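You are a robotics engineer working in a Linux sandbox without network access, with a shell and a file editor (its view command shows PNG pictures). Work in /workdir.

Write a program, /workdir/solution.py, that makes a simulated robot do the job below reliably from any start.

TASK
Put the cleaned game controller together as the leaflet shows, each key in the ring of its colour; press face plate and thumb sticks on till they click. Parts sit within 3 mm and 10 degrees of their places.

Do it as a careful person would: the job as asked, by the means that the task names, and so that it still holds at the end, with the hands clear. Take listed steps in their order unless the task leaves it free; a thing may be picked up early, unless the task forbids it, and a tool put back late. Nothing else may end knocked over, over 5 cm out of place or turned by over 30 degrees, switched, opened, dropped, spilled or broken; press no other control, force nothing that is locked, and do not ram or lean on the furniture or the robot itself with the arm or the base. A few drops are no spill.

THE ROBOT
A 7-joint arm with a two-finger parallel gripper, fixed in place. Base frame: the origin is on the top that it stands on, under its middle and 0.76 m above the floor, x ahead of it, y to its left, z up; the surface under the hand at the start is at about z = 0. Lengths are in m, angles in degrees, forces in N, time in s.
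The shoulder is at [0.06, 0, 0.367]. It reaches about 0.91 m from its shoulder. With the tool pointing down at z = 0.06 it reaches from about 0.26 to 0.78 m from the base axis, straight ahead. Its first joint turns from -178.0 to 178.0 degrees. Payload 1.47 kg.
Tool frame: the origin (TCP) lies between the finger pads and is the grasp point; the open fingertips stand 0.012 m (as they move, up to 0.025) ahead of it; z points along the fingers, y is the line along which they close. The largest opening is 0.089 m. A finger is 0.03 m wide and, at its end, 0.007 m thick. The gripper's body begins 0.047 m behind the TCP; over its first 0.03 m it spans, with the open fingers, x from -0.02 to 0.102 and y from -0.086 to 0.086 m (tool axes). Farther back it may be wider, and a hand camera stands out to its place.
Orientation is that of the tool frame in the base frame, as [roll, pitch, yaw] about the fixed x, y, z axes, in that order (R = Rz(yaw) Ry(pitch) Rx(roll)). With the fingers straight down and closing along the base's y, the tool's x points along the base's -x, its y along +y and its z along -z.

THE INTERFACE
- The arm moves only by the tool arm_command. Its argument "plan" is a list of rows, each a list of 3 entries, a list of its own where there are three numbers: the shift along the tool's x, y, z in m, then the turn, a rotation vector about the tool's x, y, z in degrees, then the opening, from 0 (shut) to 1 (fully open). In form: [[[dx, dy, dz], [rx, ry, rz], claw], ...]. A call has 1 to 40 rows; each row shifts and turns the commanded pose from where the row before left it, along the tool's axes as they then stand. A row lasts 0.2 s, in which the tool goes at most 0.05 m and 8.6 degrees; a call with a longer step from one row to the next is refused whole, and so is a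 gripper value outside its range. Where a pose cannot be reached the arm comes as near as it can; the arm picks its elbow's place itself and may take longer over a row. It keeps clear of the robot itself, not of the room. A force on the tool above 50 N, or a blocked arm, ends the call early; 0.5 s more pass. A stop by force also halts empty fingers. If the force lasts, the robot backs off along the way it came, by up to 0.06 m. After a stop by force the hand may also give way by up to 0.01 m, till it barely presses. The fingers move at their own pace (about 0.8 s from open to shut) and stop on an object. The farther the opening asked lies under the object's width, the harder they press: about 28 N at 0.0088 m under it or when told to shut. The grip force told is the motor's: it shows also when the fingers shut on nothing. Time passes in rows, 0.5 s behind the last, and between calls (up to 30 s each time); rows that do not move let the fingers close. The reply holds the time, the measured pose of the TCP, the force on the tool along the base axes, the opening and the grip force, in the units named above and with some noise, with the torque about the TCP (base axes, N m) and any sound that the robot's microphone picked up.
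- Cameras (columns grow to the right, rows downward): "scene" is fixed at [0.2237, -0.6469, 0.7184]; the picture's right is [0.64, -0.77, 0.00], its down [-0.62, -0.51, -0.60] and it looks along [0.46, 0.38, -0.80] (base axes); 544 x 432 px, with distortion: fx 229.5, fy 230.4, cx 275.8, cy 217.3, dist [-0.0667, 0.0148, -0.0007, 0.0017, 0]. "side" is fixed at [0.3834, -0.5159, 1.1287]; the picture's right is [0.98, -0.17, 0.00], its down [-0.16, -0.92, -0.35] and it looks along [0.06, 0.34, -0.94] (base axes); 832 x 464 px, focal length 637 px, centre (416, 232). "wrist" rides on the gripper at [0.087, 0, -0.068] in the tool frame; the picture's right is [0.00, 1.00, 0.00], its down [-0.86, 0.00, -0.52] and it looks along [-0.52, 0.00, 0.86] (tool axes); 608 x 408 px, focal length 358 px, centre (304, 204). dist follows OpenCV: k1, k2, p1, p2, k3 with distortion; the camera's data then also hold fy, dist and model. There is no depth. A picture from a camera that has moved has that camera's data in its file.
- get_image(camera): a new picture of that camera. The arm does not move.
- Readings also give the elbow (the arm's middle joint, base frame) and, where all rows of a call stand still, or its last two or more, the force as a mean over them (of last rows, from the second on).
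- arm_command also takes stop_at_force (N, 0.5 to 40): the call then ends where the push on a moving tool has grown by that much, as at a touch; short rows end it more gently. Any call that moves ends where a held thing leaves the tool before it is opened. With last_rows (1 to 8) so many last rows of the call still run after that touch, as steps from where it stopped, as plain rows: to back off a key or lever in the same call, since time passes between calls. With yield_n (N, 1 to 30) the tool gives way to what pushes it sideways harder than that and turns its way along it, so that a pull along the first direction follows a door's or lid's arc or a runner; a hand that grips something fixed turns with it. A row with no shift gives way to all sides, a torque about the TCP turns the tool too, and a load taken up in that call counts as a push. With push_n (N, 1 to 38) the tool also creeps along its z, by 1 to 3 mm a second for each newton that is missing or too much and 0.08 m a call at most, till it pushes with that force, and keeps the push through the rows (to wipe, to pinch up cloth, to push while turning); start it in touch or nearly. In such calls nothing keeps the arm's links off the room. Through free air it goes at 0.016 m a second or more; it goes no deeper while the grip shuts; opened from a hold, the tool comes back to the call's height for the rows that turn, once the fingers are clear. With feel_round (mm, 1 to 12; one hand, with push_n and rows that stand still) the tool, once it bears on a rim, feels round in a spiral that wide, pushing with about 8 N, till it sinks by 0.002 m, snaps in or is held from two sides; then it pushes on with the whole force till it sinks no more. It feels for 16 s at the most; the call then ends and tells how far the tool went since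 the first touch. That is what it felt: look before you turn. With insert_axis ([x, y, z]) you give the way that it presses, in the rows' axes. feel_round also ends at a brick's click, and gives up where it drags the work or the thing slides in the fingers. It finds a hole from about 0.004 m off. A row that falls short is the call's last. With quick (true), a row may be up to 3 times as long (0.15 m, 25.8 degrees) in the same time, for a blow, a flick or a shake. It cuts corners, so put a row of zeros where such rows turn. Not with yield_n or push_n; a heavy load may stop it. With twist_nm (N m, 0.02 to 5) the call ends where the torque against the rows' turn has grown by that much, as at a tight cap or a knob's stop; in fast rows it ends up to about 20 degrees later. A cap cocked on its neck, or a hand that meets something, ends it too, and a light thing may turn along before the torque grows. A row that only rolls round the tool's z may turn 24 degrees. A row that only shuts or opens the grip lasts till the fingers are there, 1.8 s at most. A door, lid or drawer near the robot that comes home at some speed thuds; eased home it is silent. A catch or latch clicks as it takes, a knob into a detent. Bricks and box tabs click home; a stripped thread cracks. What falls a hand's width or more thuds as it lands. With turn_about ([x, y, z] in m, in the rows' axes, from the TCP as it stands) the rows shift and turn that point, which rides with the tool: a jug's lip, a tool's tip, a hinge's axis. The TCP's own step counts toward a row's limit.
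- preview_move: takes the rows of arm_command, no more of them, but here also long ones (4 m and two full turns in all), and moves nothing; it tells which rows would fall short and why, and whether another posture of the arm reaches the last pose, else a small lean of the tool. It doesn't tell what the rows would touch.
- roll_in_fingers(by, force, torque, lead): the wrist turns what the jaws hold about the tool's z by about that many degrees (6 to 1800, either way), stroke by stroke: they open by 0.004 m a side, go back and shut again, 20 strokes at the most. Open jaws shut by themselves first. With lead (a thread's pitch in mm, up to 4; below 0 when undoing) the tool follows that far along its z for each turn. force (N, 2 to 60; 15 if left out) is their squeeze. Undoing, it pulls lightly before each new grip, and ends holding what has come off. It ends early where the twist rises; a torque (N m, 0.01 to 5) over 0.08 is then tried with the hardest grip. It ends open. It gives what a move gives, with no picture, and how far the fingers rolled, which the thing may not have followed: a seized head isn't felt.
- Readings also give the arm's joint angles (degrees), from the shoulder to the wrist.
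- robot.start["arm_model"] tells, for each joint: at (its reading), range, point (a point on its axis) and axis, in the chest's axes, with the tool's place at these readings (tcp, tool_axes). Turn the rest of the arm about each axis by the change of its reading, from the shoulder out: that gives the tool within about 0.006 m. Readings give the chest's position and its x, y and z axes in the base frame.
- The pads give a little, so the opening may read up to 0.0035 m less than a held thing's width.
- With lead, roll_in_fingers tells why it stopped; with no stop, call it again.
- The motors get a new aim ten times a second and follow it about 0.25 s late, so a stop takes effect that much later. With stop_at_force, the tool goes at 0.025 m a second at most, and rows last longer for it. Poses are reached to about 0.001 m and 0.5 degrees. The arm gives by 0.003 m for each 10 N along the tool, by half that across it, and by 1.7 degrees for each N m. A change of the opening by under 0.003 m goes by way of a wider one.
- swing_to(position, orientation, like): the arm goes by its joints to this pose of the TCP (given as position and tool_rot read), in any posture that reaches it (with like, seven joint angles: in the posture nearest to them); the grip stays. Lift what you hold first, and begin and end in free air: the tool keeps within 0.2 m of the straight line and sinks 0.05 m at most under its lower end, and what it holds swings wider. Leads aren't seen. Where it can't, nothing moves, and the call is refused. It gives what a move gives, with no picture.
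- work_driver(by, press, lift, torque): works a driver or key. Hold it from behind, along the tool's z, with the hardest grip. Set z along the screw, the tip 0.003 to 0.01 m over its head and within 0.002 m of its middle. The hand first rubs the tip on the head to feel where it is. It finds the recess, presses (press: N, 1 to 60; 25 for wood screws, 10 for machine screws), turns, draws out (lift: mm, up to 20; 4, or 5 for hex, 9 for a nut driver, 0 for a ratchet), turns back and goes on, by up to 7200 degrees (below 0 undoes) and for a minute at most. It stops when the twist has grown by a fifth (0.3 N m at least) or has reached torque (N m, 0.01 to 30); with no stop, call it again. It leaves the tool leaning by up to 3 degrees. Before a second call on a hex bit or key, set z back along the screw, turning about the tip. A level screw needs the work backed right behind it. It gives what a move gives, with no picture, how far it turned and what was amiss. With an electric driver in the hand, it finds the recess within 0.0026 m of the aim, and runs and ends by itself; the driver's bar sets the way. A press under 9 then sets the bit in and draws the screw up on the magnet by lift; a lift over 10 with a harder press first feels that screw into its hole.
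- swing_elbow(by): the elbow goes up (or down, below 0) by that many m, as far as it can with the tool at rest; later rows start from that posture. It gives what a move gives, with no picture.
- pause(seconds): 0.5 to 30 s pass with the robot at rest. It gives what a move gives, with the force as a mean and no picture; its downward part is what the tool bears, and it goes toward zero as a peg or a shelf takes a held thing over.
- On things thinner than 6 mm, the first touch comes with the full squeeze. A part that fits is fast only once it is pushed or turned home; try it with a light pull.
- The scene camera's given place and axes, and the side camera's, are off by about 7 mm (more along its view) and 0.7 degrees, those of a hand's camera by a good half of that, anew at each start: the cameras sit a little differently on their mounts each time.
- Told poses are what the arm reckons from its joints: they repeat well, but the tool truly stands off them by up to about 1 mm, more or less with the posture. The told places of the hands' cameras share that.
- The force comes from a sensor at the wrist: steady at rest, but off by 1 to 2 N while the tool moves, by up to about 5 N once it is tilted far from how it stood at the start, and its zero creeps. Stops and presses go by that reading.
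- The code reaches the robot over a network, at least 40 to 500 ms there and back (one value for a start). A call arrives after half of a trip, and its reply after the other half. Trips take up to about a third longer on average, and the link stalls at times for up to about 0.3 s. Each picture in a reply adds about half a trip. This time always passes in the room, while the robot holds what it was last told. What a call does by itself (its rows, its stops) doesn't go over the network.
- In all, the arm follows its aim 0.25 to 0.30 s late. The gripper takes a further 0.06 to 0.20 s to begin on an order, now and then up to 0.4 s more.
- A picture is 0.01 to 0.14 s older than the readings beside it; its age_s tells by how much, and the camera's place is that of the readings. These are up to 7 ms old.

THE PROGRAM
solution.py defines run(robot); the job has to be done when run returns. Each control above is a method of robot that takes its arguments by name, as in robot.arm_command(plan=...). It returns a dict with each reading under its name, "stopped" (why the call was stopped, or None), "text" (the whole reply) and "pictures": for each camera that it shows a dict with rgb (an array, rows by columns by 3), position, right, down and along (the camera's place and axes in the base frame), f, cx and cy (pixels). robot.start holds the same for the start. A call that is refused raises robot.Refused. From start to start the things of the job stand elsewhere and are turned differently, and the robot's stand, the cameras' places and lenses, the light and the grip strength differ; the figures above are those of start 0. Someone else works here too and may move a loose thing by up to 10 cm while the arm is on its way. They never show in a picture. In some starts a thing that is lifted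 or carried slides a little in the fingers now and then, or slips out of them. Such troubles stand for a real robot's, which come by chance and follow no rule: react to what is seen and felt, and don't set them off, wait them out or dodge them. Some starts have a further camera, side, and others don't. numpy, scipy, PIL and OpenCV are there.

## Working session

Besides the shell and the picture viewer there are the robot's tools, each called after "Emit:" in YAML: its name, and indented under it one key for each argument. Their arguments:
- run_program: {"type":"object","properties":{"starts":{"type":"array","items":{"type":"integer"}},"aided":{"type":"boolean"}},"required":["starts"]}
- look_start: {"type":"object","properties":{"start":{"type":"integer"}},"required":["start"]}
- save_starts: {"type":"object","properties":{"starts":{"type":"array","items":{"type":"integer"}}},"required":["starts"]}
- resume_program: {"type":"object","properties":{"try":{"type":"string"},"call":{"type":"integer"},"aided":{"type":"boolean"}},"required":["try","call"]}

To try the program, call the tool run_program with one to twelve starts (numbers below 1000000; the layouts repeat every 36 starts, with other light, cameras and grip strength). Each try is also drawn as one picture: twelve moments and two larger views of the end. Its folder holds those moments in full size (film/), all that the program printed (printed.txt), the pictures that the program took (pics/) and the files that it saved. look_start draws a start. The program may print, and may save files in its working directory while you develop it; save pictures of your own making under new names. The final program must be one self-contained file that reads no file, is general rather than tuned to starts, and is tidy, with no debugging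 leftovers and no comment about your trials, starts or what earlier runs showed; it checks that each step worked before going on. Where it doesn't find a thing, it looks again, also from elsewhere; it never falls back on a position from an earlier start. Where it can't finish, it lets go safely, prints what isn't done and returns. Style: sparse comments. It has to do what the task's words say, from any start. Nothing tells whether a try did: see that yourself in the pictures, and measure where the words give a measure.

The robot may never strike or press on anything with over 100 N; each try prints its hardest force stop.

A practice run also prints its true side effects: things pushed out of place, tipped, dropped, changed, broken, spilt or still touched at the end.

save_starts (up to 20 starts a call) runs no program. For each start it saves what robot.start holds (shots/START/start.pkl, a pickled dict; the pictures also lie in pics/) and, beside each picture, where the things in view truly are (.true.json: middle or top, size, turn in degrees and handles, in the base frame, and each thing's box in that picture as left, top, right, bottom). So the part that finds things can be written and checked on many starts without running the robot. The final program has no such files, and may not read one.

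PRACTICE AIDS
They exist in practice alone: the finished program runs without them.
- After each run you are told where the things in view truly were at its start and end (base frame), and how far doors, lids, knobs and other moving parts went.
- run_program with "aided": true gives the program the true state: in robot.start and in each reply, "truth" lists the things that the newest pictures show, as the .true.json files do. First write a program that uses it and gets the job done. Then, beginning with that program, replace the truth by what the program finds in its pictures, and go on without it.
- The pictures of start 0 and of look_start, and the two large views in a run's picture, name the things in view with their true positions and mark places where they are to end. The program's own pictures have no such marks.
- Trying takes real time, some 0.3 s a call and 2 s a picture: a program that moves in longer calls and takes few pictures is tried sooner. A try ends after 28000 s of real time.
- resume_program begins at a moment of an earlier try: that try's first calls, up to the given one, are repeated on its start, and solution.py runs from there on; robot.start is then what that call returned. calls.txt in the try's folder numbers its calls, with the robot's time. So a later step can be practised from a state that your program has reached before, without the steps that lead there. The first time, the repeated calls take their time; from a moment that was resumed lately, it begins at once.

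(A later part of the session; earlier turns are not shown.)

View /tmp/m.png

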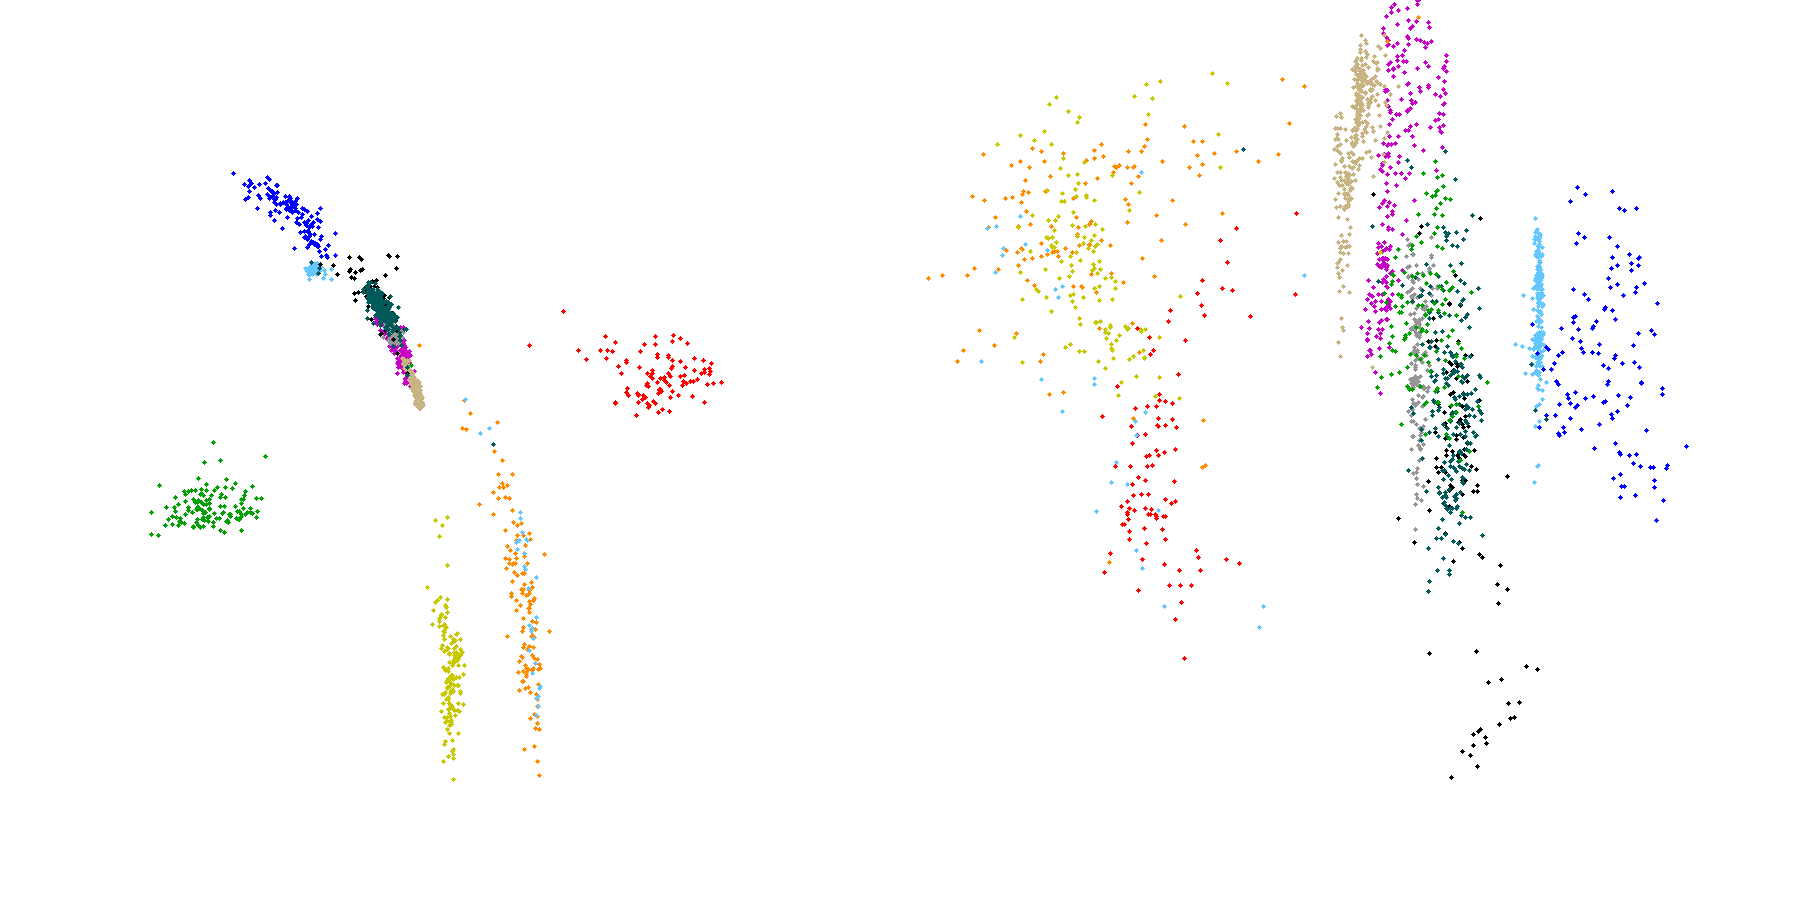

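```bash
cd /workdir; ls; wc -l src/*.py dev/*.py; cat src/a_core.py
```

```text
dev
pics
runs
shots
solution.py
src
start0
  281 src/a_core.py
  168 src/b_vision.py
  136 src/c_things.py
  101 src/d_job.py
   26 dev/collect.py
   27 dev/colours.py
   12 dev/data.py
   43 dev/explore_lib.py
   84 dev/fit1.py
    9 dev/fit2.py
   44 dev/fit3.py
   20 dev/fit4.py
   15 dev/geo.py
   35 dev/handfit.py
   28 dev/kin0.py
   35 dev/kin1.py
   13 dev/layouts.py
   19 dev/links.py
   22 dev/matposes.py
   14 dev/mos.py
   28 dev/shelf.py
   11 dev/t_mat.py
   19 dev/t_plan.py
   30 dev/t_settle.py
 1220 total
"""Assembles the game controller: battery, motors, cross key, push keys, face plate, thumb sticks.

Lengths are in mm and angles in degrees; poses are 4x4 matrices.
"""
import functools
import itertools

import cv2
import numpy as np
from scipy.ndimage import gaussian_filter1d
from scipy.optimize import least_squares
from scipy.spatial import cKDTree
from scipy.spatial.transform import Rotation


class Trouble(Exception):
    """A step did not work and may be tried again."""


# ---------------------------------------------------------------- geometry

UP = np.array([0.0, 0.0, 1.0])


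def pose(shift=(0, 0, 0), turn=(0, 0, 0)):
    T = np.eye(4)
    T[:3, :3] = Rotation.from_rotvec(np.asarray(turn, float), degrees=True).as_matrix()
    T[:3, 3] = shift
    return T


def inv(T):
    out = np.eye(4)
    out[:3, :3] = T[:3, :3].T
    out[:3, 3] = -T[:3, :3].T @ T[:3, 3]
    return out


def apply(T, points):
    return np.asarray(points, float) @ T[:3, :3].T + T[:3, 3]


def turn_of(T):
    return Rotation.from_matrix(T[:3, :3]).as_rotvec(degrees=True)


def nudged(T, shift=(0, 0, 0), turn=(0, 0, 0)):
    """T turned about its own origin and shifted, both along the base axes."""
    out = pose(T[:3, 3] + shift, turn)
    out[:3, :3] = out[:3, :3] @ T[:3, :3]
    return out


def offset(A, B):
    """The shift and turn that nudge A onto B."""
    return np.r_[B[:3, 3] - A[:3, 3], turn_of(B @ inv(A))]


def norm(v):
    return np.linalg.norm(v, axis=-1)


def unit(v):
    return v / np.maximum(norm(v), 1e-9)[..., None]


def bearing(v):
    return np.degrees(np.arctan2(v[1], v[0]))


def toward(angle):
    return np.array([np.cos(np.radians(angle)), np.sin(np.radians(angle)), 0.0])


def wrap(angle, period=360):
    return (angle + period / 2) % period - period / 2


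def lean_of(T):
    return np.degrees(np.arccos(np.clip(T[2, 2], -1, 1)))


def circle(radius, centre=(0, 0), n=24):
    a = np.arange(n) * 2 * np.pi / n
    return radius * np.c_[np.cos(a), np.sin(a)] + centre


def rectangle(a, b, centre=(0, 0)):
    return np.array([(a, -b), (a, b), (-a, b), (-a, -b)], float) + centre


def plus(a, b, centre=(0, 0)):
    arm = np.array([(a, -b), (a, b), (b, b)], float)
    quarter = np.array([[0, 1], [-1, 0]])
    return np.vstack([arm @ np.linalg.matrix_power(quarter, k) for k in range(4)]) + centre


def level(outline, z):
    return np.c_[outline, np.full(len(outline), float(z))]


def prism(outline, z0, z1):
    return np.vstack([level(outline, z0), level(outline, z1)])


def corners(box):
    return np.array(list(itertools.product(box[0:2], box[2:4], box[4:6])), float)


def along(loop, spacing):
    """Points spread along a closed polyline, and its direction at each."""
    side = np.roll(loop, -1, 0) - loop
    ends = np.cumsum(norm(side))
    n = max(4, int(round(ends[-1] / spacing)))
    s = (np.arange(n) + 0.5) * ends[-1] / n
    k = np.searchsorted(ends, s)
    return loop[k] + side[k] - unit(side[k]) * (ends[k] - s)[:, None], unit(side[k])


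def skin(outline, z0, z1, spacing):
    """Points over the sides and the top of an upright convex prism."""
    rim = np.vstack([outline, along(outline, spacing)[0]])
    middle = outline.mean(0)
    rings = int(norm(rim - middle).max() / spacing) + 1
    top = [level(middle + (rim - middle) * k / rings, z1) for k in range(rings)]
    return np.vstack(top + [level(rim, z) for z in np.linspace(z0, z1, int((z1 - z0) / spacing) + 2)])


# ---------------------------------------------------------------- the arm

SHOULDER = np.array([60.0, 0.0, 367.0])
FULL_OPEN = 88.8
CAMERA_MOUNT = pose((87, 0, -68)) @ pose(turn=(0, 0, 90)) @ pose(turn=(-31.1, 0, 0))
OVERHEAD = 31.1  # the tool's tilt at which its camera looks straight down
LINK_RADIUS = 50.0
LEVERS = np.array([8, 8, 7, 7, 4, 4, 2.0])  # about how far the hand goes for a degree of each joint


def tool_pose(position, heading, tilt=0.0):
    """Fingers down, camera facing `heading`; a positive tilt leans the hand that way too."""
    return pose(position, (0, 0, heading)) @ pose(turn=(0, 180 + tilt, 0))


def heading_of(T):
    return bearing(T[:3, 1]) - 90


def azimuth(T):
    return bearing(T[:3, 3] - SHOULDER)


def line(A, B, step=35.0):
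    d = offset(A, B)
    n = int(max(norm(d[:3]) / step, norm(d[3:]) / 7.5)) + 1
    return [nudged(A, d[:3] * k / n, d[3:] * k / n) for k in range(1, n + 1)]


def tip_reach(opening):
    """How far the fingertips stand ahead of the TCP."""
    return np.interp(opening, [0, 15, 27, 40, 53, 62, 71, 80, 88.8],
                     [24.8, 25.3, 25.1, 24.1, 22.3, 20.6, 18.5, 15.7, 12.2])


def finger_boxes(opening):
    w, tip = opening / 2, tip_reach(opening)
    right = [(-16, 16, w, w + 7, tip - 18, tip), (-16, 16, w, w + 13, tip - 50, tip - 18),
             (-14, 14, w, w + 24, tip - 66, tip - 46)]
    return right + [(a, b, -d, -c, e, f) for a, b, c, d, e, f in right]


def hand_boxes(opening):
    links = 62 + 0.28 * opening
    return np.array(finger_boxes(opening) + [
        (-14, 14, -links, links, -100, -42), (-24, 24, -52, 52, -85, -47), (-38, 38, -55, 55, -150, -85),
        (-60, -30, -24, 24, -128, -83), (30, 90, -8, 8, -130, -85), (73, 113, -16, 16, -102, -58),
        (-46, 46, -62, 62, -180, -150), (-48, 48, -48, 48, -295, -180)])


class Chain:
    """The arm's kinematics; each method takes or gives one posture a row."""

    def __init__(self, start):
        model, chest = start["arm_model"], np.array(start["chest position"]) * 1000
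        self.at, self.limits = np.array(model["at"]), np.array(model["range"])
        self.points, self.axes = np.array(model["point"]) * 1000 + chest, unit(np.array(model["axis"]))
        self.tool = pose(np.array(model["tcp"]) * 1000 + chest)
        self.tool[:3, :3] = Rotation.from_matrix(np.array(model["tool_axes"]).T).as_matrix()

    def place(self, joints):
        """The tool's poses, and a point on each joint's axis with its direction."""
        n = len(joints)
        turns = (self.axes * (joints - self.at)[..., None]).reshape(-1, 3)
        turns = Rotation.from_rotvec(turns, degrees=True).as_matrix().reshape(n, 7, 3, 3)
        T, points, axes = np.tile(np.eye(4), (n, 1, 1)), np.empty((n, 7, 3)), np.empty((n, 7, 3))
        for k, (point, axis) in enumerate(zip(self.points, self.axes)):
            points[:, k], axes[:, k] = T[:, :3, :3] @ point + T[:, :3, 3], T[:, :3, :3] @ axis
            T[:, :3, :3] = T[:, :3, :3] @ turns[:, k]
            T[:, :3, 3] = points[:, k] - T[:, :3, :3] @ point
        return T @ self.tool, points, axes

    def links(self, joints):
        """Centres of balls that cover the elbow, the forearm and the wrist."""
        _, points, axes = self.place(joints)
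        elbow, wrist, hinge, forearm = points[:, 3], points[:, 5], axes[:, 3], axes[:, 4]
        return np.stack([elbow + 15 * hinge, elbow - 75 * hinge, wrist - 230 * forearm - 60 * hinge,
                         wrist - 230 * forearm, wrist - 120 * forearm, wrist + 20 * axes[:, 5],
                         wrist - 45 * axes[:, 5], points[:, 6] - 97 * axes[:, 6]], 1)

    def postures(self, goal):
        """Postures that put the tool at the goal, for a range of settings of the last joint."""
        twist = np.r_[-24:25:4, 30:131:10, -130:-29:10]
        out = bearing(apply(goal, (0, 0, -247)) - SHOULDER)
        joints = np.array([out, 25, 0, 140, 0, 25, 180 + out - heading_of(goal)]) \
            + np.outer(twist, (-0.5, 0, 0.4, 0, -0.7, 0, 1))
        for _ in range(16):
            T, points, axes = self.place(joints)
            turn = Rotation.from_matrix(goal[:3, :3] @ T[:, :3, :3].transpose(0, 2, 1)).as_rotvec(degrees=True)
            error = np.c_[goal[:3, 3] - T[:, :3, 3], 4 * turn]
            J = np.dstack([np.radians(np.cross(axes, T[:, None, :3, 3] - points)), 4 * axes])[:, :6]
            step = np.linalg.solve(J @ J.transpose(0, 2, 1) + 0.002 * np.eye(6), J @ error[..., None])[..., 0]
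            joints[:, :6] += step / np.maximum(1, np.abs(step).max(1, keepdims=True) / 25)
        joints = wrap(joints[norm(error) < 0.2])
        flipped = np.abs(joints[:, 2]) > 90
        joints[flipped] = wrap(joints[flipped] * (1, -1, 1, 1, 1, 1, 1) + (180, 0, 180, 0, 0, 0, 0))
        inside = (joints > self.limits[:, 0] + 5) & (joints < self.limits[:, 1] - 5)
        return joints[inside.all(1) & (joints[:, 3] > 45) & (joints[:, 5] < 115)]


class Arm:
    def __init__(self, robot):
        self.robot, self.chain = robot, Chain(robot.start)
        self.read(robot.start)
        self.asked = self.opening

    def read(self, reply):
        self.reply = reply
        self.tool = pose(np.array(reply["position"]) * 1000)
        self.tool[:3, :3] = Rotation.from_euler("xyz", reply["tool_rot"], degrees=True).as_matrix()
        self.opening = reply["width"] * 1000
        self.joints = np.array(reply["joint angles"])
        return reply

    def swing(self, joints):
        """Goes by the joints, in legs short enough to stay on the straight way between the postures."""
        first, legs = self.joints, int(np.abs(joints - self.joints)[:6].max() / 45) + 1
        for like in np.linspace(first, joints, legs + 1)[1:]:
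            T = self.chain.place(like[None])[0][0]
            angles = Rotation.from_matrix(T[:3, :3]).as_euler("xyz", degrees=True)
            reply = self.read(self.robot.swing_to(position=(T[:3, 3] / 1000).tolist(), orientation=angles.tolist(),
                                                  like=like.tolist()))
            if reply["stopped"]:
                raise Trouble(reply["stopped"])

    def rows(self, poses):
        claw = float(np.clip(self.asked / FULL_OPEN, 0, 1))
        steps = [inv(A) @ B for A, B in zip([self.tool] + poses, poses)]
        return [[(S[:3, 3] / 1000).tolist(), turn_of(S).tolist(), claw] for S in steps]

    def follow(self, poses, **guards):
        """Moves through the poses; tells whether a guard ended the move at a touch."""
        rows = self.rows(poses)
        for k in range(0, len(rows), 40):
            reply = self.read(self.robot.arm_command(plan=rows[k:k + 40], **guards))
            stopped = reply["stopped"]
            if stopped and guards and "as was asked" in stopped:
                return True
            if stopped:
                raise Trouble(stopped)
            if "out of reach" in reply["text"] and norm(offset(self.tool, poses[:k + 40][-1])[:3]) > 4:
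                raise Trouble("a pose is out of reach")
        return False

    def straight(self, goal, step=35.0, **guards):
        return self.follow(line(self.tool, goal, step), **guards)

    def shift(self, by, step=35.0, **guards):
        return self.straight(nudged(self.tool, by), step, **guards)

    def grip(self, opening):
        self.asked = opening
        self.follow([self.tool] * 3)
```

```bash
cd /workdir; cat src/b_vision.py src/c_things.py
```

```text
# ---------------------------------------------------------------- pictures and edge fitting

def sample(image, pixels, border=0):
    pixels = np.asarray(pixels, np.float32)
    return cv2.remap(image, pixels[..., 0], pixels[..., 1], cv2.INTER_LINEAR, borderValue=border)


class Picture:
    """A wrist picture with the tool pose at which it was taken."""

    def __init__(self, data, tool, opening, mount):
        self.rgb = np.asarray(data["rgb"], np.float32)
        self.f, self.centre = data["f"], np.array([data["cx"], data["cy"]])
        self.tool, self.opening = tool, opening
        self.use_mount(mount)

    def use_mount(self, mount):
        self.camera = self.tool @ mount
        self.to_camera = inv(self.camera)
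        self.eye = self.camera[:3, 3]
        self.fingers = self.mask([apply(self.tool, corners(b)) for b in finger_boxes(self.opening)], 2)

    def project(self, points):
        p = apply(self.to_camera, points)
        return self.centre + self.f * p[..., :2] / np.maximum(p[..., 2:], 5.0)

    def on_level(self, pixel, z):
        ray = self.camera[:3, :3] @ np.r_[(pixel - self.centre) / self.f, 1]
        return self.eye + ray * (z - self.eye[2]) / ray[2]

    def mask(self, pieces, grow=0):
        """The pixels covered by convex pieces."""
        out = np.zeros(self.rgb.shape[:2], np.uint8)
        for piece in pieces:
            hull = cv2.convexHull(np.round(self.project(piece) * 8).astype(np.int32))
            cv2.fillConvexPoly(out, hull, 1, shift=3)
        return cv2.dilate(out, np.ones((2 * grow + 1,) * 2, np.uint8)) > 0

    def shows(self, pixels, hidden=None):
        hidden = self.fingers if hidden is None else hidden | self.fingers
        h, w = hidden.shape
        u, v = np.round(pixels).astype(int).T
        inside = (u > 3) & (u < w - 4) & (v > 3) & (v < h - 4)
        return inside & ~hidden[v.clip(0, h - 1), u.clip(0, w - 1)]

    def profiles(self, pixels, normals, steps):
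        at = (pixels[:, None] + steps[:, None] * normals[:, None]).astype(np.float32)
        return cv2.remap(self.rgb, at[..., 0], at[..., 1], cv2.INTER_CUBIC, borderMode=cv2.BORDER_REPLICATE)


def find_edges(shape, picture, pixels, normals, reach):
    """Distance along each normal to the best edge within reach, and that edge's strength."""
    steps = np.arange(-reach - 2, reach + 2.01, 0.25)
    slope = shape.slope(picture.profiles(pixels, normals, steps))
    peak = (slope >= np.roll(slope, 1, 1)) & (slope >= np.roll(slope, -1, 1)) & (np.abs(steps) <= reach)
    score = np.where(peak, slope * np.exp(-0.5 * (steps / reach) ** 2), 0)
    row, i = np.arange(len(pixels)), score.argmax(1).clip(1, len(steps) - 2)
    a, b, c = slope[row, i - 1], slope[row, i], slope[row, i + 1]
    return steps[i] + 0.125 * ((a - c) / np.minimum(a - 2 * b + c, -1e-6)).clip(-1, 1), score[row, i]


def fit(shape, start, pictures, spread, reaches=(4, 3, 2, 1.5, 1.5), hide=(), axes=np.eye(3)):
    """Moves a shape from its start pose onto the edges in the pictures.

    `spread` says how far it may shift and turn along `axes`, `hide` lists pieces that may cover it.
    Gives the pose and the share of the shape's edges that were found there.
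    """
    T, share = start, 0.0
    basis = np.kron(np.eye(2), axes)
    prior = basis @ np.diag(1 / np.square(np.asarray(spread, float))) @ basis.T
    hidden = [p.mask(hide, 2) for p in pictures]
    for reach in reaches:
        slopes, gaps, found = [], [], []
        for picture, covered in zip(pictures, hidden):
            points, normals = shape.edges(T, picture)
            seen = picture.shows(picture.project(points), covered)
            if seen.sum() < 4:
                continue
            points, normals = points[seen], normals[seen]
            pixels = picture.project(points)
            gap, strength = find_edges(shape, picture, pixels, normals, reach)
            rate = np.stack([((picture.project(points + 0.1 * e) - pixels) * normals).sum(1) * 10
                             for e in np.eye(3)], 1)
            slopes.append(np.c_[rate, np.radians(np.cross(points - T[:3, 3], rate))])
            gaps.append(gap)
            found.append(strength > 1)
        if sum(map(len, gaps)) < 12:
            return T, 0.0
        J, gap, found = np.vstack(slopes), np.concatenate(gaps), np.concatenate(found)
        drift, step = offset(start, T), np.zeros(6)
        for scale in np.geomspace(reach, 0.15 * reach, 6):
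            weight = found / (1 + ((gap - J @ step) / scale) ** 2) / (0.5 * reach) ** 2
            step = np.linalg.solve(J.T @ (J * weight[:, None]) + prior, J.T @ (gap * weight) - prior @ drift)
        T = nudged(T, step[:3], step[3:])
        share = np.mean(found & (np.abs(gap - J @ step) < 0.6))
    return T, share


class Face:
    """The bright top of the shell or the plate, given as loops with the bright side on their left."""

    def __init__(self, loops, spacing=2.0):
        self.points, self.tangents = (np.vstack(x) for x in zip(*(along(loop, spacing) for loop in loops)))

    def edges(self, T, picture):
        points = apply(T, self.points)
        tangent = picture.project(apply(T, self.points + 0.1 * self.tangents)) - picture.project(points)
        return points, unit(tangent[:, ::-1] * (-1, 1))

    @staticmethod
    def slope(colours):
        return -gaussian_filter1d(colours.max(2), 2, axis=1, order=1) / 0.7


def find_drawing(picture, drawing, z):
    """Where a flat coloured drawing (2 mm a pixel) lies at height z, and how well it matches."""
    def tone(rgb):
        logs = np.log(rgb + 8)
        grey = logs.mean(2)
        return np.dstack([logs - grey[..., None], 0.3 * (grey - cv2.GaussianBlur(grey, (0, 0), 8))])

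    middle = picture.on_level(picture.centre, z)
    grid = (np.arange(340) - 170) * 2.0
    pixels = picture.project(middle + np.dstack(np.meshgrid(grid, grid) + (np.zeros((340, 340)),)))
    top_view = tone(sample(cv2.GaussianBlur(picture.rgb, (0, 0), 0.8), pixels, (90, 90, 90)))
    drawing, half = tone(drawing), (len(drawing) - 1) / 2
    best = []
    for yaw in range(0, 360, 4):
        turned = cv2.warpAffine(drawing, cv2.getRotationMatrix2D((half, half), -yaw, 1), drawing.shape[:2],
                                borderMode=cv2.BORDER_REPLICATE)
        _, match, _, at = cv2.minMaxLoc(cv2.matchTemplate(top_view, turned, cv2.TM_CCOEFF_NORMED))
        best.append((match, yaw, *at))
    match, yaw, u, v = max(best)
    return pose(middle * (1, 1, 0) + (2 * (u + half - 170), 2 * (v + half - 170), 0), (0, 0, yaw)), match


def find_mat(pictures):
    """The rough pose of the blue mat from pictures with told camera places, and how much of it shows."""
    grid = np.dstack(np.meshgrid(np.arange(-200, 1000, 5.0), np.arange(-750, 750, 5.0), 6.0))
    blue = np.zeros(grid.shape[:2], np.float32)
    for data in pictures:
        p = (grid - np.array(data["position"]) * 1000) @ np.array([data["right"], data["down"], data["along"]]).T
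        ray = (p[..., :2] / np.maximum(p[..., 2:], 1)).clip(-2, 2)
        k1, k2 = data.get("dist", (0, 0))[:2]
        square = norm(ray)[..., None] ** 2
        pixels = (data["cx"], data["cy"]) + data["f"] * ray * (1 + k1 * square + k2 * square ** 2)
        logs = np.log(sample(cv2.GaussianBlur(np.float32(data["rgb"]), (0, 0), 1), pixels) + 8)
        blue = np.maximum(blue, ((logs[..., 2] - logs[..., 0] - 0.3) / 0.25).clip(0, 1))
    best = []
    for yaw in range(0, 180, 2):
        stencil = np.zeros((141, 141), np.float32)
        for grow, value in ((35, -2), (0, 1)):
            outline = apply(pose(turn=(0, 0, yaw)), level(rectangle(270 + grow, 110 + grow), 0))[:, :2]
            cv2.fillPoly(stencil, [np.round(outline / 5 + 70).astype(np.int32)], value)
        _, match, _, at = cv2.minMaxLoc(cv2.filter2D(blue, -1, stencil, borderType=cv2.BORDER_CONSTANT))
        best.append((match / np.sum(stencil > 0), yaw, *at))
    match, yaw, u, v = max(best)
    facing_robot = grid[v, u] @ toward(yaw + 90) > 0
    return pose(grid[v, u], (0, 0, yaw if facing_robot else yaw - 180)), match


def draw(patches):
    image = np.full((360, 360, 3), (55, 85, 120), np.uint8)
    for outline, colour in patches:
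        cv2.fillPoly(image, [np.round(outline * 2 + 179.5).astype(np.int32)], colour)
    return cv2.resize(image, (90, 90), interpolation=cv2.INTER_AREA).astype(np.float32)


# ---------------------------------------------------------------- the controller
# The shell's frame: origin under its middle, x toward the push keys, y away from the grips.

HALF_OUTLINE = np.array([
    (0, -15.6), (19.7, -15.6), (28.1, -16.8), (33.6, -20.3), (39.2, -27.3), (43.1, -32.8), (48.6, -41.3),
    (53.0, -45.8), (58.4, -47.8), (64.7, -48.3), (70.0, -46.7), (73.8, -43.2), (76.9, -37.5), (78.8, -30.0),
    (79.4, -20.3), (79.3, -14.1), (78.8, -3.7), (77.6, 8.5), (76.5, 16.9), (74.8, 26.0), (71.9, 34.0),
    (67.6, 40.5), (62.4, 45.2), (55.9, 48.0), (48.1, 47.9), (39.8, 46.0), (30.0, 44.0), (20.1, 43.1),
    (9.7, 42.3), (0, 42.1)])
OUTLINE = np.vstack([HALF_OUTLINE, HALF_OUTLINE[-2:0:-1] * (-1, 1)])
RIM_POINTS, RIM_TANGENTS = along(OUTLINE, 3.0)
INNER_RIM = RIM_POINTS + 2.75 * RIM_TANGENTS[:, ::-1] * (-1, 1)
RINGS = [(36.5, 19.15), (63.5, 19.15), (50.0, 32.65), (50.0, 5.65)]
POSTS = [(-19.0, -0.85), (19.0, -0.85)]
WELLS = [(-62.0, -28.9), (62.0, -28.9)]
BAY, CROSS = (0.0, 25.0), (-50.0, 19.15)
MAT_TOP, BOARD, RIM, PLATE_THICK = 6.0, 12.0, 18.0, 9.0

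SHELL = Face([level(OUTLINE, RIM), level(INNER_RIM[::-1], RIM),
              level(plus(15.8, 7.0, CROSS), 17.6), level(plus(13.95, 5.1, CROSS)[::-1], 17.6)]
             + [level(circle(7.7, c), 17.7) for c in RINGS] + [level(circle(5.65, c)[::-1], 17.7) for c in RINGS]
             + [level(rectangle(7.1, 7.1, c), 17.4) for c in POSTS])
PLATE_HOLES = [circle(6.5, c) for c in RINGS + POSTS] + [plus(14.55, 5.73, CROSS)]
PLATE = Face([level(OUTLINE, PLATE_THICK)] + [level(hole[::-1], PLATE_THICK) for hole in PLATE_HOLES])
SHELL_DRAWING = draw([(OUTLINE, (165, 165, 165)), (INNER_RIM, (45, 95, 55))]
                     + [(rectangle(7, 7, c), (165, 165, 165)) for c in POSTS]
                     + [(rectangle(18, 10, BAY), (100, 100, 100))] + [(circle(8.5, c), (90, 90, 90)) for c in WELLS])
PLATE_DRAWING = draw([(OUTLINE, (165, 165, 165))] + [(hole, (30, 45, 65)) for hole in PLATE_HOLES])


# ---------------------------------------------------------------- the bench
# Its frame is the shell's as that lies in its jig, with the origin on the mat.

MAT = rectangle(270, 110, (0, 6))
SHELF_FRONT, SHELF_UNDERSIDE, WALL_RAIL = -18.0, 694.0, 285.0
RACK = rectangle(68, 11, (182, -59))
PEGS = [(135, 66), (185, 66)]
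FURNISHINGS = np.vstack([
    [(x, -35 + 0.57 * z, z) for x in np.arange(285, 600, 12) for z in np.linspace(0, 265, 28)],  # leaflet
    [(285, y, z) for z in np.linspace(0, 265, 28) for y in np.arange(-35 + 0.57 * z, 160, 10)],
    skin(rectangle(90, 62, (-5, 241)), 0, 147, 15),  # jug
    skin(circle(38, (-165, 181)), 0, 12, 12), skin(circle(18, (-165, 181)), 0, 90, 12),  # funnel
    skin(circle(45, (-235, 281)), 0, 185, 15), skin(circle(135, (-400, 221)), 0, 100, 20),  # soap, bowl
    skin(rectangle(85, 60, (245, 196)), 0, 21, 10)]) - MAT_TOP * UP  # scale
MAT_FIXTURES = np.vstack([skin(RACK, 0, 5, 3)] + [skin(circle(1.5, c, 4), 0, 10, 3) for c in PEGS])
ROBOT_BASE = np.vstack([skin(rectangle(142, 172, (0, 30)), 68, 100, 12), skin(circle(70, (60, 0)), 100, 420, 20),
                        skin(circle(135), 0, 68, 20), skin(circle(32, (-85, 174)), 100, 900, 25)])


def depth_on_mat(bench, points):
    """How far points lie inside the mat's edge."""
    p = apply(inv(bench), points)[..., :2]
    return np.minimum(MAT[1] - p, p - MAT[3]).min(-1)


class Room:
    """Obstacles as points, each with the margin that the hand keeps from it."""

    def __init__(self, bench, things=()):
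        self.bench = bench
        groups = [(apply(bench, FURNISHINGS), 7), (ROBOT_BASE, 10), (apply(bench, MAT_FIXTURES), 1), *things]
        self.points = np.vstack([g for g, _ in groups])
        self.margins = np.concatenate([np.full(len(g), m) for g, m in groups])
        self.large = cKDTree(np.vstack([g for g, _ in groups[:2]]))

    def clearance(self, tool, opening, load=()):
        """The room round the hand, and round the boxes that bound its load."""
        boxes = np.vstack([hand_boxes(opening), *load])
        ends = apply(tool, np.vstack([corners(b) for b in boxes]))
        ground = ends[:, 2] - np.where(depth_on_mat(self.bench, ends) > -10, MAT_TOP, 0)
        least = min(20.0, ground.min(), WALL_RAIL + 40 - apply(inv(self.bench), ends)[:, 1].max())
        near = ((self.points > ends.min(0) - 30) & (self.points < ends.max(0) + 30)).all(1)
        p, margins = apply(inv(tool), self.points[near]), self.margins[near]
        for box in boxes if len(p) else ():
            beyond = np.maximum(box[0::2] - p, p - box[1::2])
            least = min(least, (norm(beyond.clip(0)) + beyond.max(1).clip(None, 0) - margins).min())
        return least

    def headroom(self, links):
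        """The room round the arm's links, for each posture."""
        p = apply(inv(self.bench), links)
        beyond = (SHELF_FRONT, SHELF_UNDERSIDE) - p[..., 1:]
        shelf = norm(beyond.clip(0)) + beyond.max(-1).clip(None, 0)
        return np.min([shelf, WALL_RAIL - p[..., 1], self.large.query(links)[0]], axis=(0, 2)) - LINK_RADIUS


def strain(joints):
    """How twisted or near its limits a posture is."""
    size = np.abs(joints)
    return (size - (0, 0, 0, 168, 0, 0, 160)).clip(0) @ (0, 0, 0.3, 2, 0.1, 0, 0.5) + (size[..., 4] - 70).clip(0)


def postures_for(arm, goal, room):
    """Postures at the goal that keep the links clear, the easiest first."""
    joints = arm.chain.postures(goal)
    if not len(joints):
        return joints
    headroom = room.headroom(arm.chain.links(joints))
    order = np.argsort(strain(joints) + 2 * (45 - headroom).clip(0))
    return joints[order[headroom[order] > 20]]


def route(arm, goal, room, load=()):
    """Postures to pass through on a clear way to the goal posture, or None."""
    nodes = [arm.joints, goal]
    opening = max(arm.opening, arm.asked)
    ends = arm.chain.place(np.array(nodes))[0]
    hand_needs = min(7.0, *(room.clearance(T, opening, load) - 0.5 for T in ends))
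    links_need = min(20.0, room.headroom(arm.chain.links(np.array(nodes))).min() - 2)

    @functools.cache
    def clear(a, b):
        way = np.linspace(nodes[a], nodes[b], int(np.abs((nodes[b] - nodes[a]) * LEVERS).max() / 14) + 3)
        return (room.headroom(arm.chain.links(way)).min() >= links_need
                and all(room.clearance(T, opening, load) >= hand_needs for T in arm.chain.place(way)[0]))

    def length(path):
        return sum(60 + norm((nodes[b] - nodes[a]) * LEVERS) for a, b in zip(path, path[1:]))

    if clear(0, 1):
        return [goal]
    front = bearing(apply(room.bench, (60, -150, 0)) - SHOULDER)
    for T in ends:
        stops = [nudged(T, rise * UP) for rise in (20, 50, 110)]
        for angle, z in itertools.product((front, azimuth(T)), (max(T[2, 3], 90), 210)):
            stops.append(tool_pose(SHOULDER * (1, 1, 0) + 350 * toward(angle) + z * UP,
                                   heading_of(T) + angle - azimuth(T)))
        nodes += [joints for stop in stops for joints in postures_for(arm, stop, room)[:1]]
    nodes += [np.r_[max(nodes[k][0] - away, -170), nodes[k][1:]] for k in (0, 1) for away in (30, 60)]
    paths = [(0, *via, 1) for n in (1, 2, 3) for via in itertools.permutations(range(2, len(nodes)), n)]
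    for path in sorted(paths, key=length):
        if all(clear(*sorted(leg)) for leg in zip(path, path[1:])):
            return [nodes[k] for k in path[1:]]
    return None
```

```bash
cd /workdir; cat src/d_job.py dev/collect.py dev/data.py dev/mos.py dev/t_plan.py dev/layouts.py
```

```text
# ---------------------------------------------------------------- the job

LOOSE = (20, 20, 20, 5, 5, 5)


class Job:
    def __init__(self, robot):
        self.robot, self.arm = robot, Arm(robot)
        self.mount = CAMERA_MOUNT
        self.bench = self.shell = None

    def picture(self):
        data = self.robot.get_image(camera="wrist")["pictures"]["wrist"]
        return Picture(data, self.arm.tool, self.arm.opening, self.mount)

    def room(self):
        return Room(self.bench, [(apply(self.bench, skin(rectangle(270, 110), 30, 45, 15)), 0)])

    def travel(self, goal, room, load=()):
        for posture in postures_for(self.arm, goal, room)[:9:3]:
            path = route(self.arm, posture, room, load)
            try:
                for joints in path or ():
                    self.arm.swing(joints)
            except self.robot.Refused:
                print("REFUSED", np.round(self.arm.joints), np.round(joints))
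                continue
            if path:
                return
        raise Trouble("no clear way for the hand")

    def look(self, target, distance, heading=None, tilt=OVERHEAD):
        """Takes a picture of the target from the free pose nearest to the wished one."""
        room, best = self.room(), None
        wish = heading_of(self.arm.tool) if heading is None else heading
        options = [(abs(turn) * (0.2 if heading is None else 2) + 2 * lean + extra, turn, lean, extra)
                   for turn in range(-180, 180, 20) for lean in (0, 15, 30, 45) for extra in (0, 40)]
        for cost, turn, lean, extra in sorted(options):
            if best and cost > best[0]:
                break
            T = tool_pose((0, 0, 0), wish + turn, tilt - lean)
            T = nudged(T, target - apply(T @ self.mount, (0, 0, distance + extra)))
            if room.clearance(T, self.arm.asked) > 10:
                for joints in postures_for(self.arm, T, room)[:1]:
                    cost += max(0, strain(joints) - 10) + 0.05 * abs(joints[6] - self.arm.joints[6])
                    best = (cost, T) if not best or cost < best[0] else best
        if not best:
            raise Trouble("no free place to look from")
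        self.travel(best[1], room)
        return self.picture()

    def find_bench(self):
        pictures = list(self.robot.start["pictures"].values())
        for last_joint in (None, 0, 120, -120):
            if last_joint is not None:
                self.arm.swing(np.r_[self.arm.joints[:6], last_joint])
                pictures += self.robot.get_image(camera="wrist")["pictures"].values()
            mat, match = find_mat(pictures)
            if match > 0.2:
                self.bench = mat @ pose((0, -6, 0))
                return
        raise Trouble("the mat is not in sight")

    def find_shell(self):
        for spot in ((0, 0), (60, -60), (-80, -20), (150, 0)):
            picture = self.look(apply(self.bench, (*spot, 0)), 280, tilt=20)
            guess, match = find_drawing(picture, SHELL_DRAWING, MAT_TOP + RIM)
            shell, share = fit(SHELL, nudged(guess, MAT_TOP * UP), [picture], (9, 9, 6, 0.5, 0.5, 4))
            print("shell", round(match, 2), round(share, 2), np.round(offset(self.bench, shell), 1))
            if match > 0.4 and share > 0.5:
                self.shell = pose(shell[:3, 3] * (1, 1, 0) + MAT_TOP * UP, (0, 0, bearing(shell[:3, 0])))
                return
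        raise Trouble("the shell is not in sight")

    def calibrate(self):
        """Finds how the camera sits on the hand from views of the shell all round."""
        turns = [(70, 230, OVERHEAD), (80, 160, 0), (150, 160, 0), (220, 160, 0), (290, 160, 0), (290, 190, 25)]
        views = []
        for turn, distance, tilt in turns if self.arm.joints[6] > 0 else turns[::-1]:
            picture = self.look(apply(self.shell, RIM * UP), distance, azimuth(self.shell) + turn, tilt)
            guess, _ = find_drawing(picture, SHELL_DRAWING, MAT_TOP + RIM)
            seen, share = fit(SHELL, nudged(guess, MAT_TOP * UP), [picture], LOOSE, (8, 6, 4, 3, 2, 1.5, 1.5))
            if share > 0.6:
                views.append((picture.tool, inv(seen) @ picture.camera))
        if len(views) < 4:
            raise Trouble("the shell is not seen well enough to calibrate the camera")

        def unpack(x):
            return CAMERA_MOUNT @ pose(x[:3], x[3:6]), nudged(self.shell, x[6:9], (0, 0, x[9]))

        def misfit(x):
            mount, shell = unpack(x)
            errors = [offset(tool @ mount, shell @ camera) / np.repeat([0.3, 0.1], 3) for tool, camera in views]
            return np.concatenate(errors + [x[:3] / 5, x[3:6], [x[8] / 0.7]])

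        solved = least_squares(misfit, np.zeros(10), loss="soft_l1")
        print("mount", len(views), np.round(solved.x, 2), np.abs(solved.fun[:-7]).max().round(1))
        self.mount, self.shell = unpack(solved.x)
        self.bench = self.shell

import pickle
def run(robot):
    np.set_printoptions(suppress=True,linewidth=200)
    job = Job(robot); log=[]; last={}
    def picture():
        rep=robot.get_image(camera='wrist'); data=rep['pictures']['wrist']
        last['t']=rep.get('truth',[])
        log.append(dict(tag=last.get('tag'),data=data,tool=job.arm.tool,opening=job.arm.opening,truth=last['t'],joints=job.arm.joints))
        return Picture(data, job.arm.tool, job.arm.opening, job.mount)
    job.picture=picture
    try:
        job.find_bench(); job.find_shell(); job.calibrate()
        seen=list(robot.start['truth'])
        for xy in ((-140,10),(20,-170),(240,-170),(190,40)):
            last['tag']=('survey',xy); job.look(apply(job.shell,(*xy,0)),300)
            seen=last['t']+[t for t in seen if not any(t['name']==u['name'] and norm(np.array(t['centre'])-u['centre'])<0.005 for u in last['t'])]
        for t in seen:
            if not any(w in t['name'] for w in ('key','motor','stick','battery','plate')): continue
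            c=np.array(t['centre'])*1000; last['tag']=('close',t['name'],t['centre'])
            try:
                job.look(c,200 if 'plate' in t['name'] else 150,tilt=25)
                job.look(c,170 if 'plate' in t['name'] else 140,heading_of(job.arm.tool),tilt=-5)
            except Trouble as e: print('TROUBLE',t['name'],e)
    finally:
        pickle.dump(dict(log=log,mount=job.mount,shell=job.shell),open('log.pkl','wb'))
import sys; sys.path[:0]=['/tmp','/workdir/dev']
from lib import *
import pickle,glob,time
from mos import mosaic
from geo import gam
np.set_printoptions(suppress=True,precision=2,linewidth=200)
RUNS=['007_start12']+sorted(p.split('/')[-1] for p in glob.glob('/workdir/runs/013_start*'))
def load(r):
    D=pickle.load(open(f'/workdir/runs/{r}/log.pkl','rb'))
    for e in D['log']: e['pic']=Picture(e['data'],e['tool'],e['opening'],D['mount'])
    return D
def parts(e): return [t for t in e['truth'] if any(w in t['name'] for w in ('key','motor','stick','battery'))]
import cv2,numpy as np,sys
def mosaic(ims,cols,out,sc=1.0,labels=None):
    ims=[cv2.resize(i,None,fx=sc,fy=sc,interpolation=cv2.INTER_AREA if sc<1 else cv2.INTER_CUBIC) for i in ims]
    H=max(i.shape[0] for i in ims);W=max(i.shape[1] for i in ims)
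    o=np.zeros((H*((len(ims)+cols-1)//cols),W*cols,3),np.uint8)
    for k,i in enumerate(ims):
        if i.ndim==2: i=cv2.cvtColor(i,cv2.COLOR_GRAY2BGR)
        i=i.copy()
        cv2.putText(i,str(labels[k] if labels else k),(3,14),0,0.5,(0,0,255),1)
        o[k//cols*H:k//cols*H+i.shape[0],k%cols*W:k%cols*W+i.shape[1]]=i
    cv2.imwrite(out,o)
if __name__=='__main__':
    cols=int(sys.argv[1]);sc=float(sys.argv[2]);fs=sys.argv[3:]
    mosaic([cv2.imread(f) for f in fs],cols,'/tmp/m.png',sc,[f.split('/')[-1][:-4] for f in fs])
import sys; sys.path[:0]=['/tmp','/workdir/dev']
from lib import *
import pickle,time
M=pickle.load(open('/workdir/dev/matposes.pkl','rb'))
np.set_printoptions(suppress=True,precision=0,linewidth=200)
class R:
    class Refused(Exception): pass
    def __init__(s,n): s.start=pickle.load(open(f'/workdir/shots/{n}/start.pkl','rb')); s.n=0; s.mx=np.zeros(7)
    def swing_to(s,position,orientation,like):
        s.n+=1; s.mx=np.maximum(s.mx,np.abs(like)); return {'position':position,'tool_rot':orientation,'joint angles':like,'width':0.0888,'stopped':None}
for s in map(int,sys.argv[1:]) if sys.argv[1:] else range(36):
    r=R(s); j=Job(r); j.picture=lambda:None; j.bench=j.shell=M[s]; t=time.time(); out=[]
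    todo=[((0,0,0),280,None,20)]+[((0,0,18),d,azimuth(M[s])+h,tl) for h,d,tl in [(70, 230, OVERHEAD), (80, 160, 0), (150, 160, 0), (190, 170, 25), (230, 160, 0), (300, 160, 0)]]
    todo+=[((*xy,0),300,None,OVERHEAD) for xy in ((-140,10),(20,-170),(240,-170),(190,40))]+[((*xy,0),150,None,25) for xy in ((-182,0),(260,80),(350,-100),(0,-250),(116,192),(-200,-80))]
    for p,d,h,tl in todo:
        n=r.n
        try: j.look(apply(M[s],p),d,h,tl); out.append('%d/%d'%(r.n-n,np.degrees(np.arctan2(j.arm.tool[2,0],-j.arm.tool[2,2]))+.5))
        except Trouble as e: out.append(str(e))
    print(s,' '.join(out),round(time.time()-t,1),r.mx)
import pickle,json,numpy as np,glob,os,sys
sys.path.insert(0,'/workdir/dev')
def truth(s):
    out=[]
    for f in glob.glob(f'/workdir/shots/{s}/pics/*.true.json'):
        d=json.load(open(f)); d=d if isinstance(d,list) else d.get('things',d)
        for t in d:
            if not any(t['name']==u['name'] and np.allclose(t.get('centre',0),u.get('centre',0),atol=.003) for u in out): out.append(t)
    return out
if __name__=='__main__':
    for s in range(36):
        t=truth(s); g=lambda n:[(x['centre'],x['yaw']) for x in t if x['name']==n]
        print(s,g('controller shell'),g('face plate'))
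```

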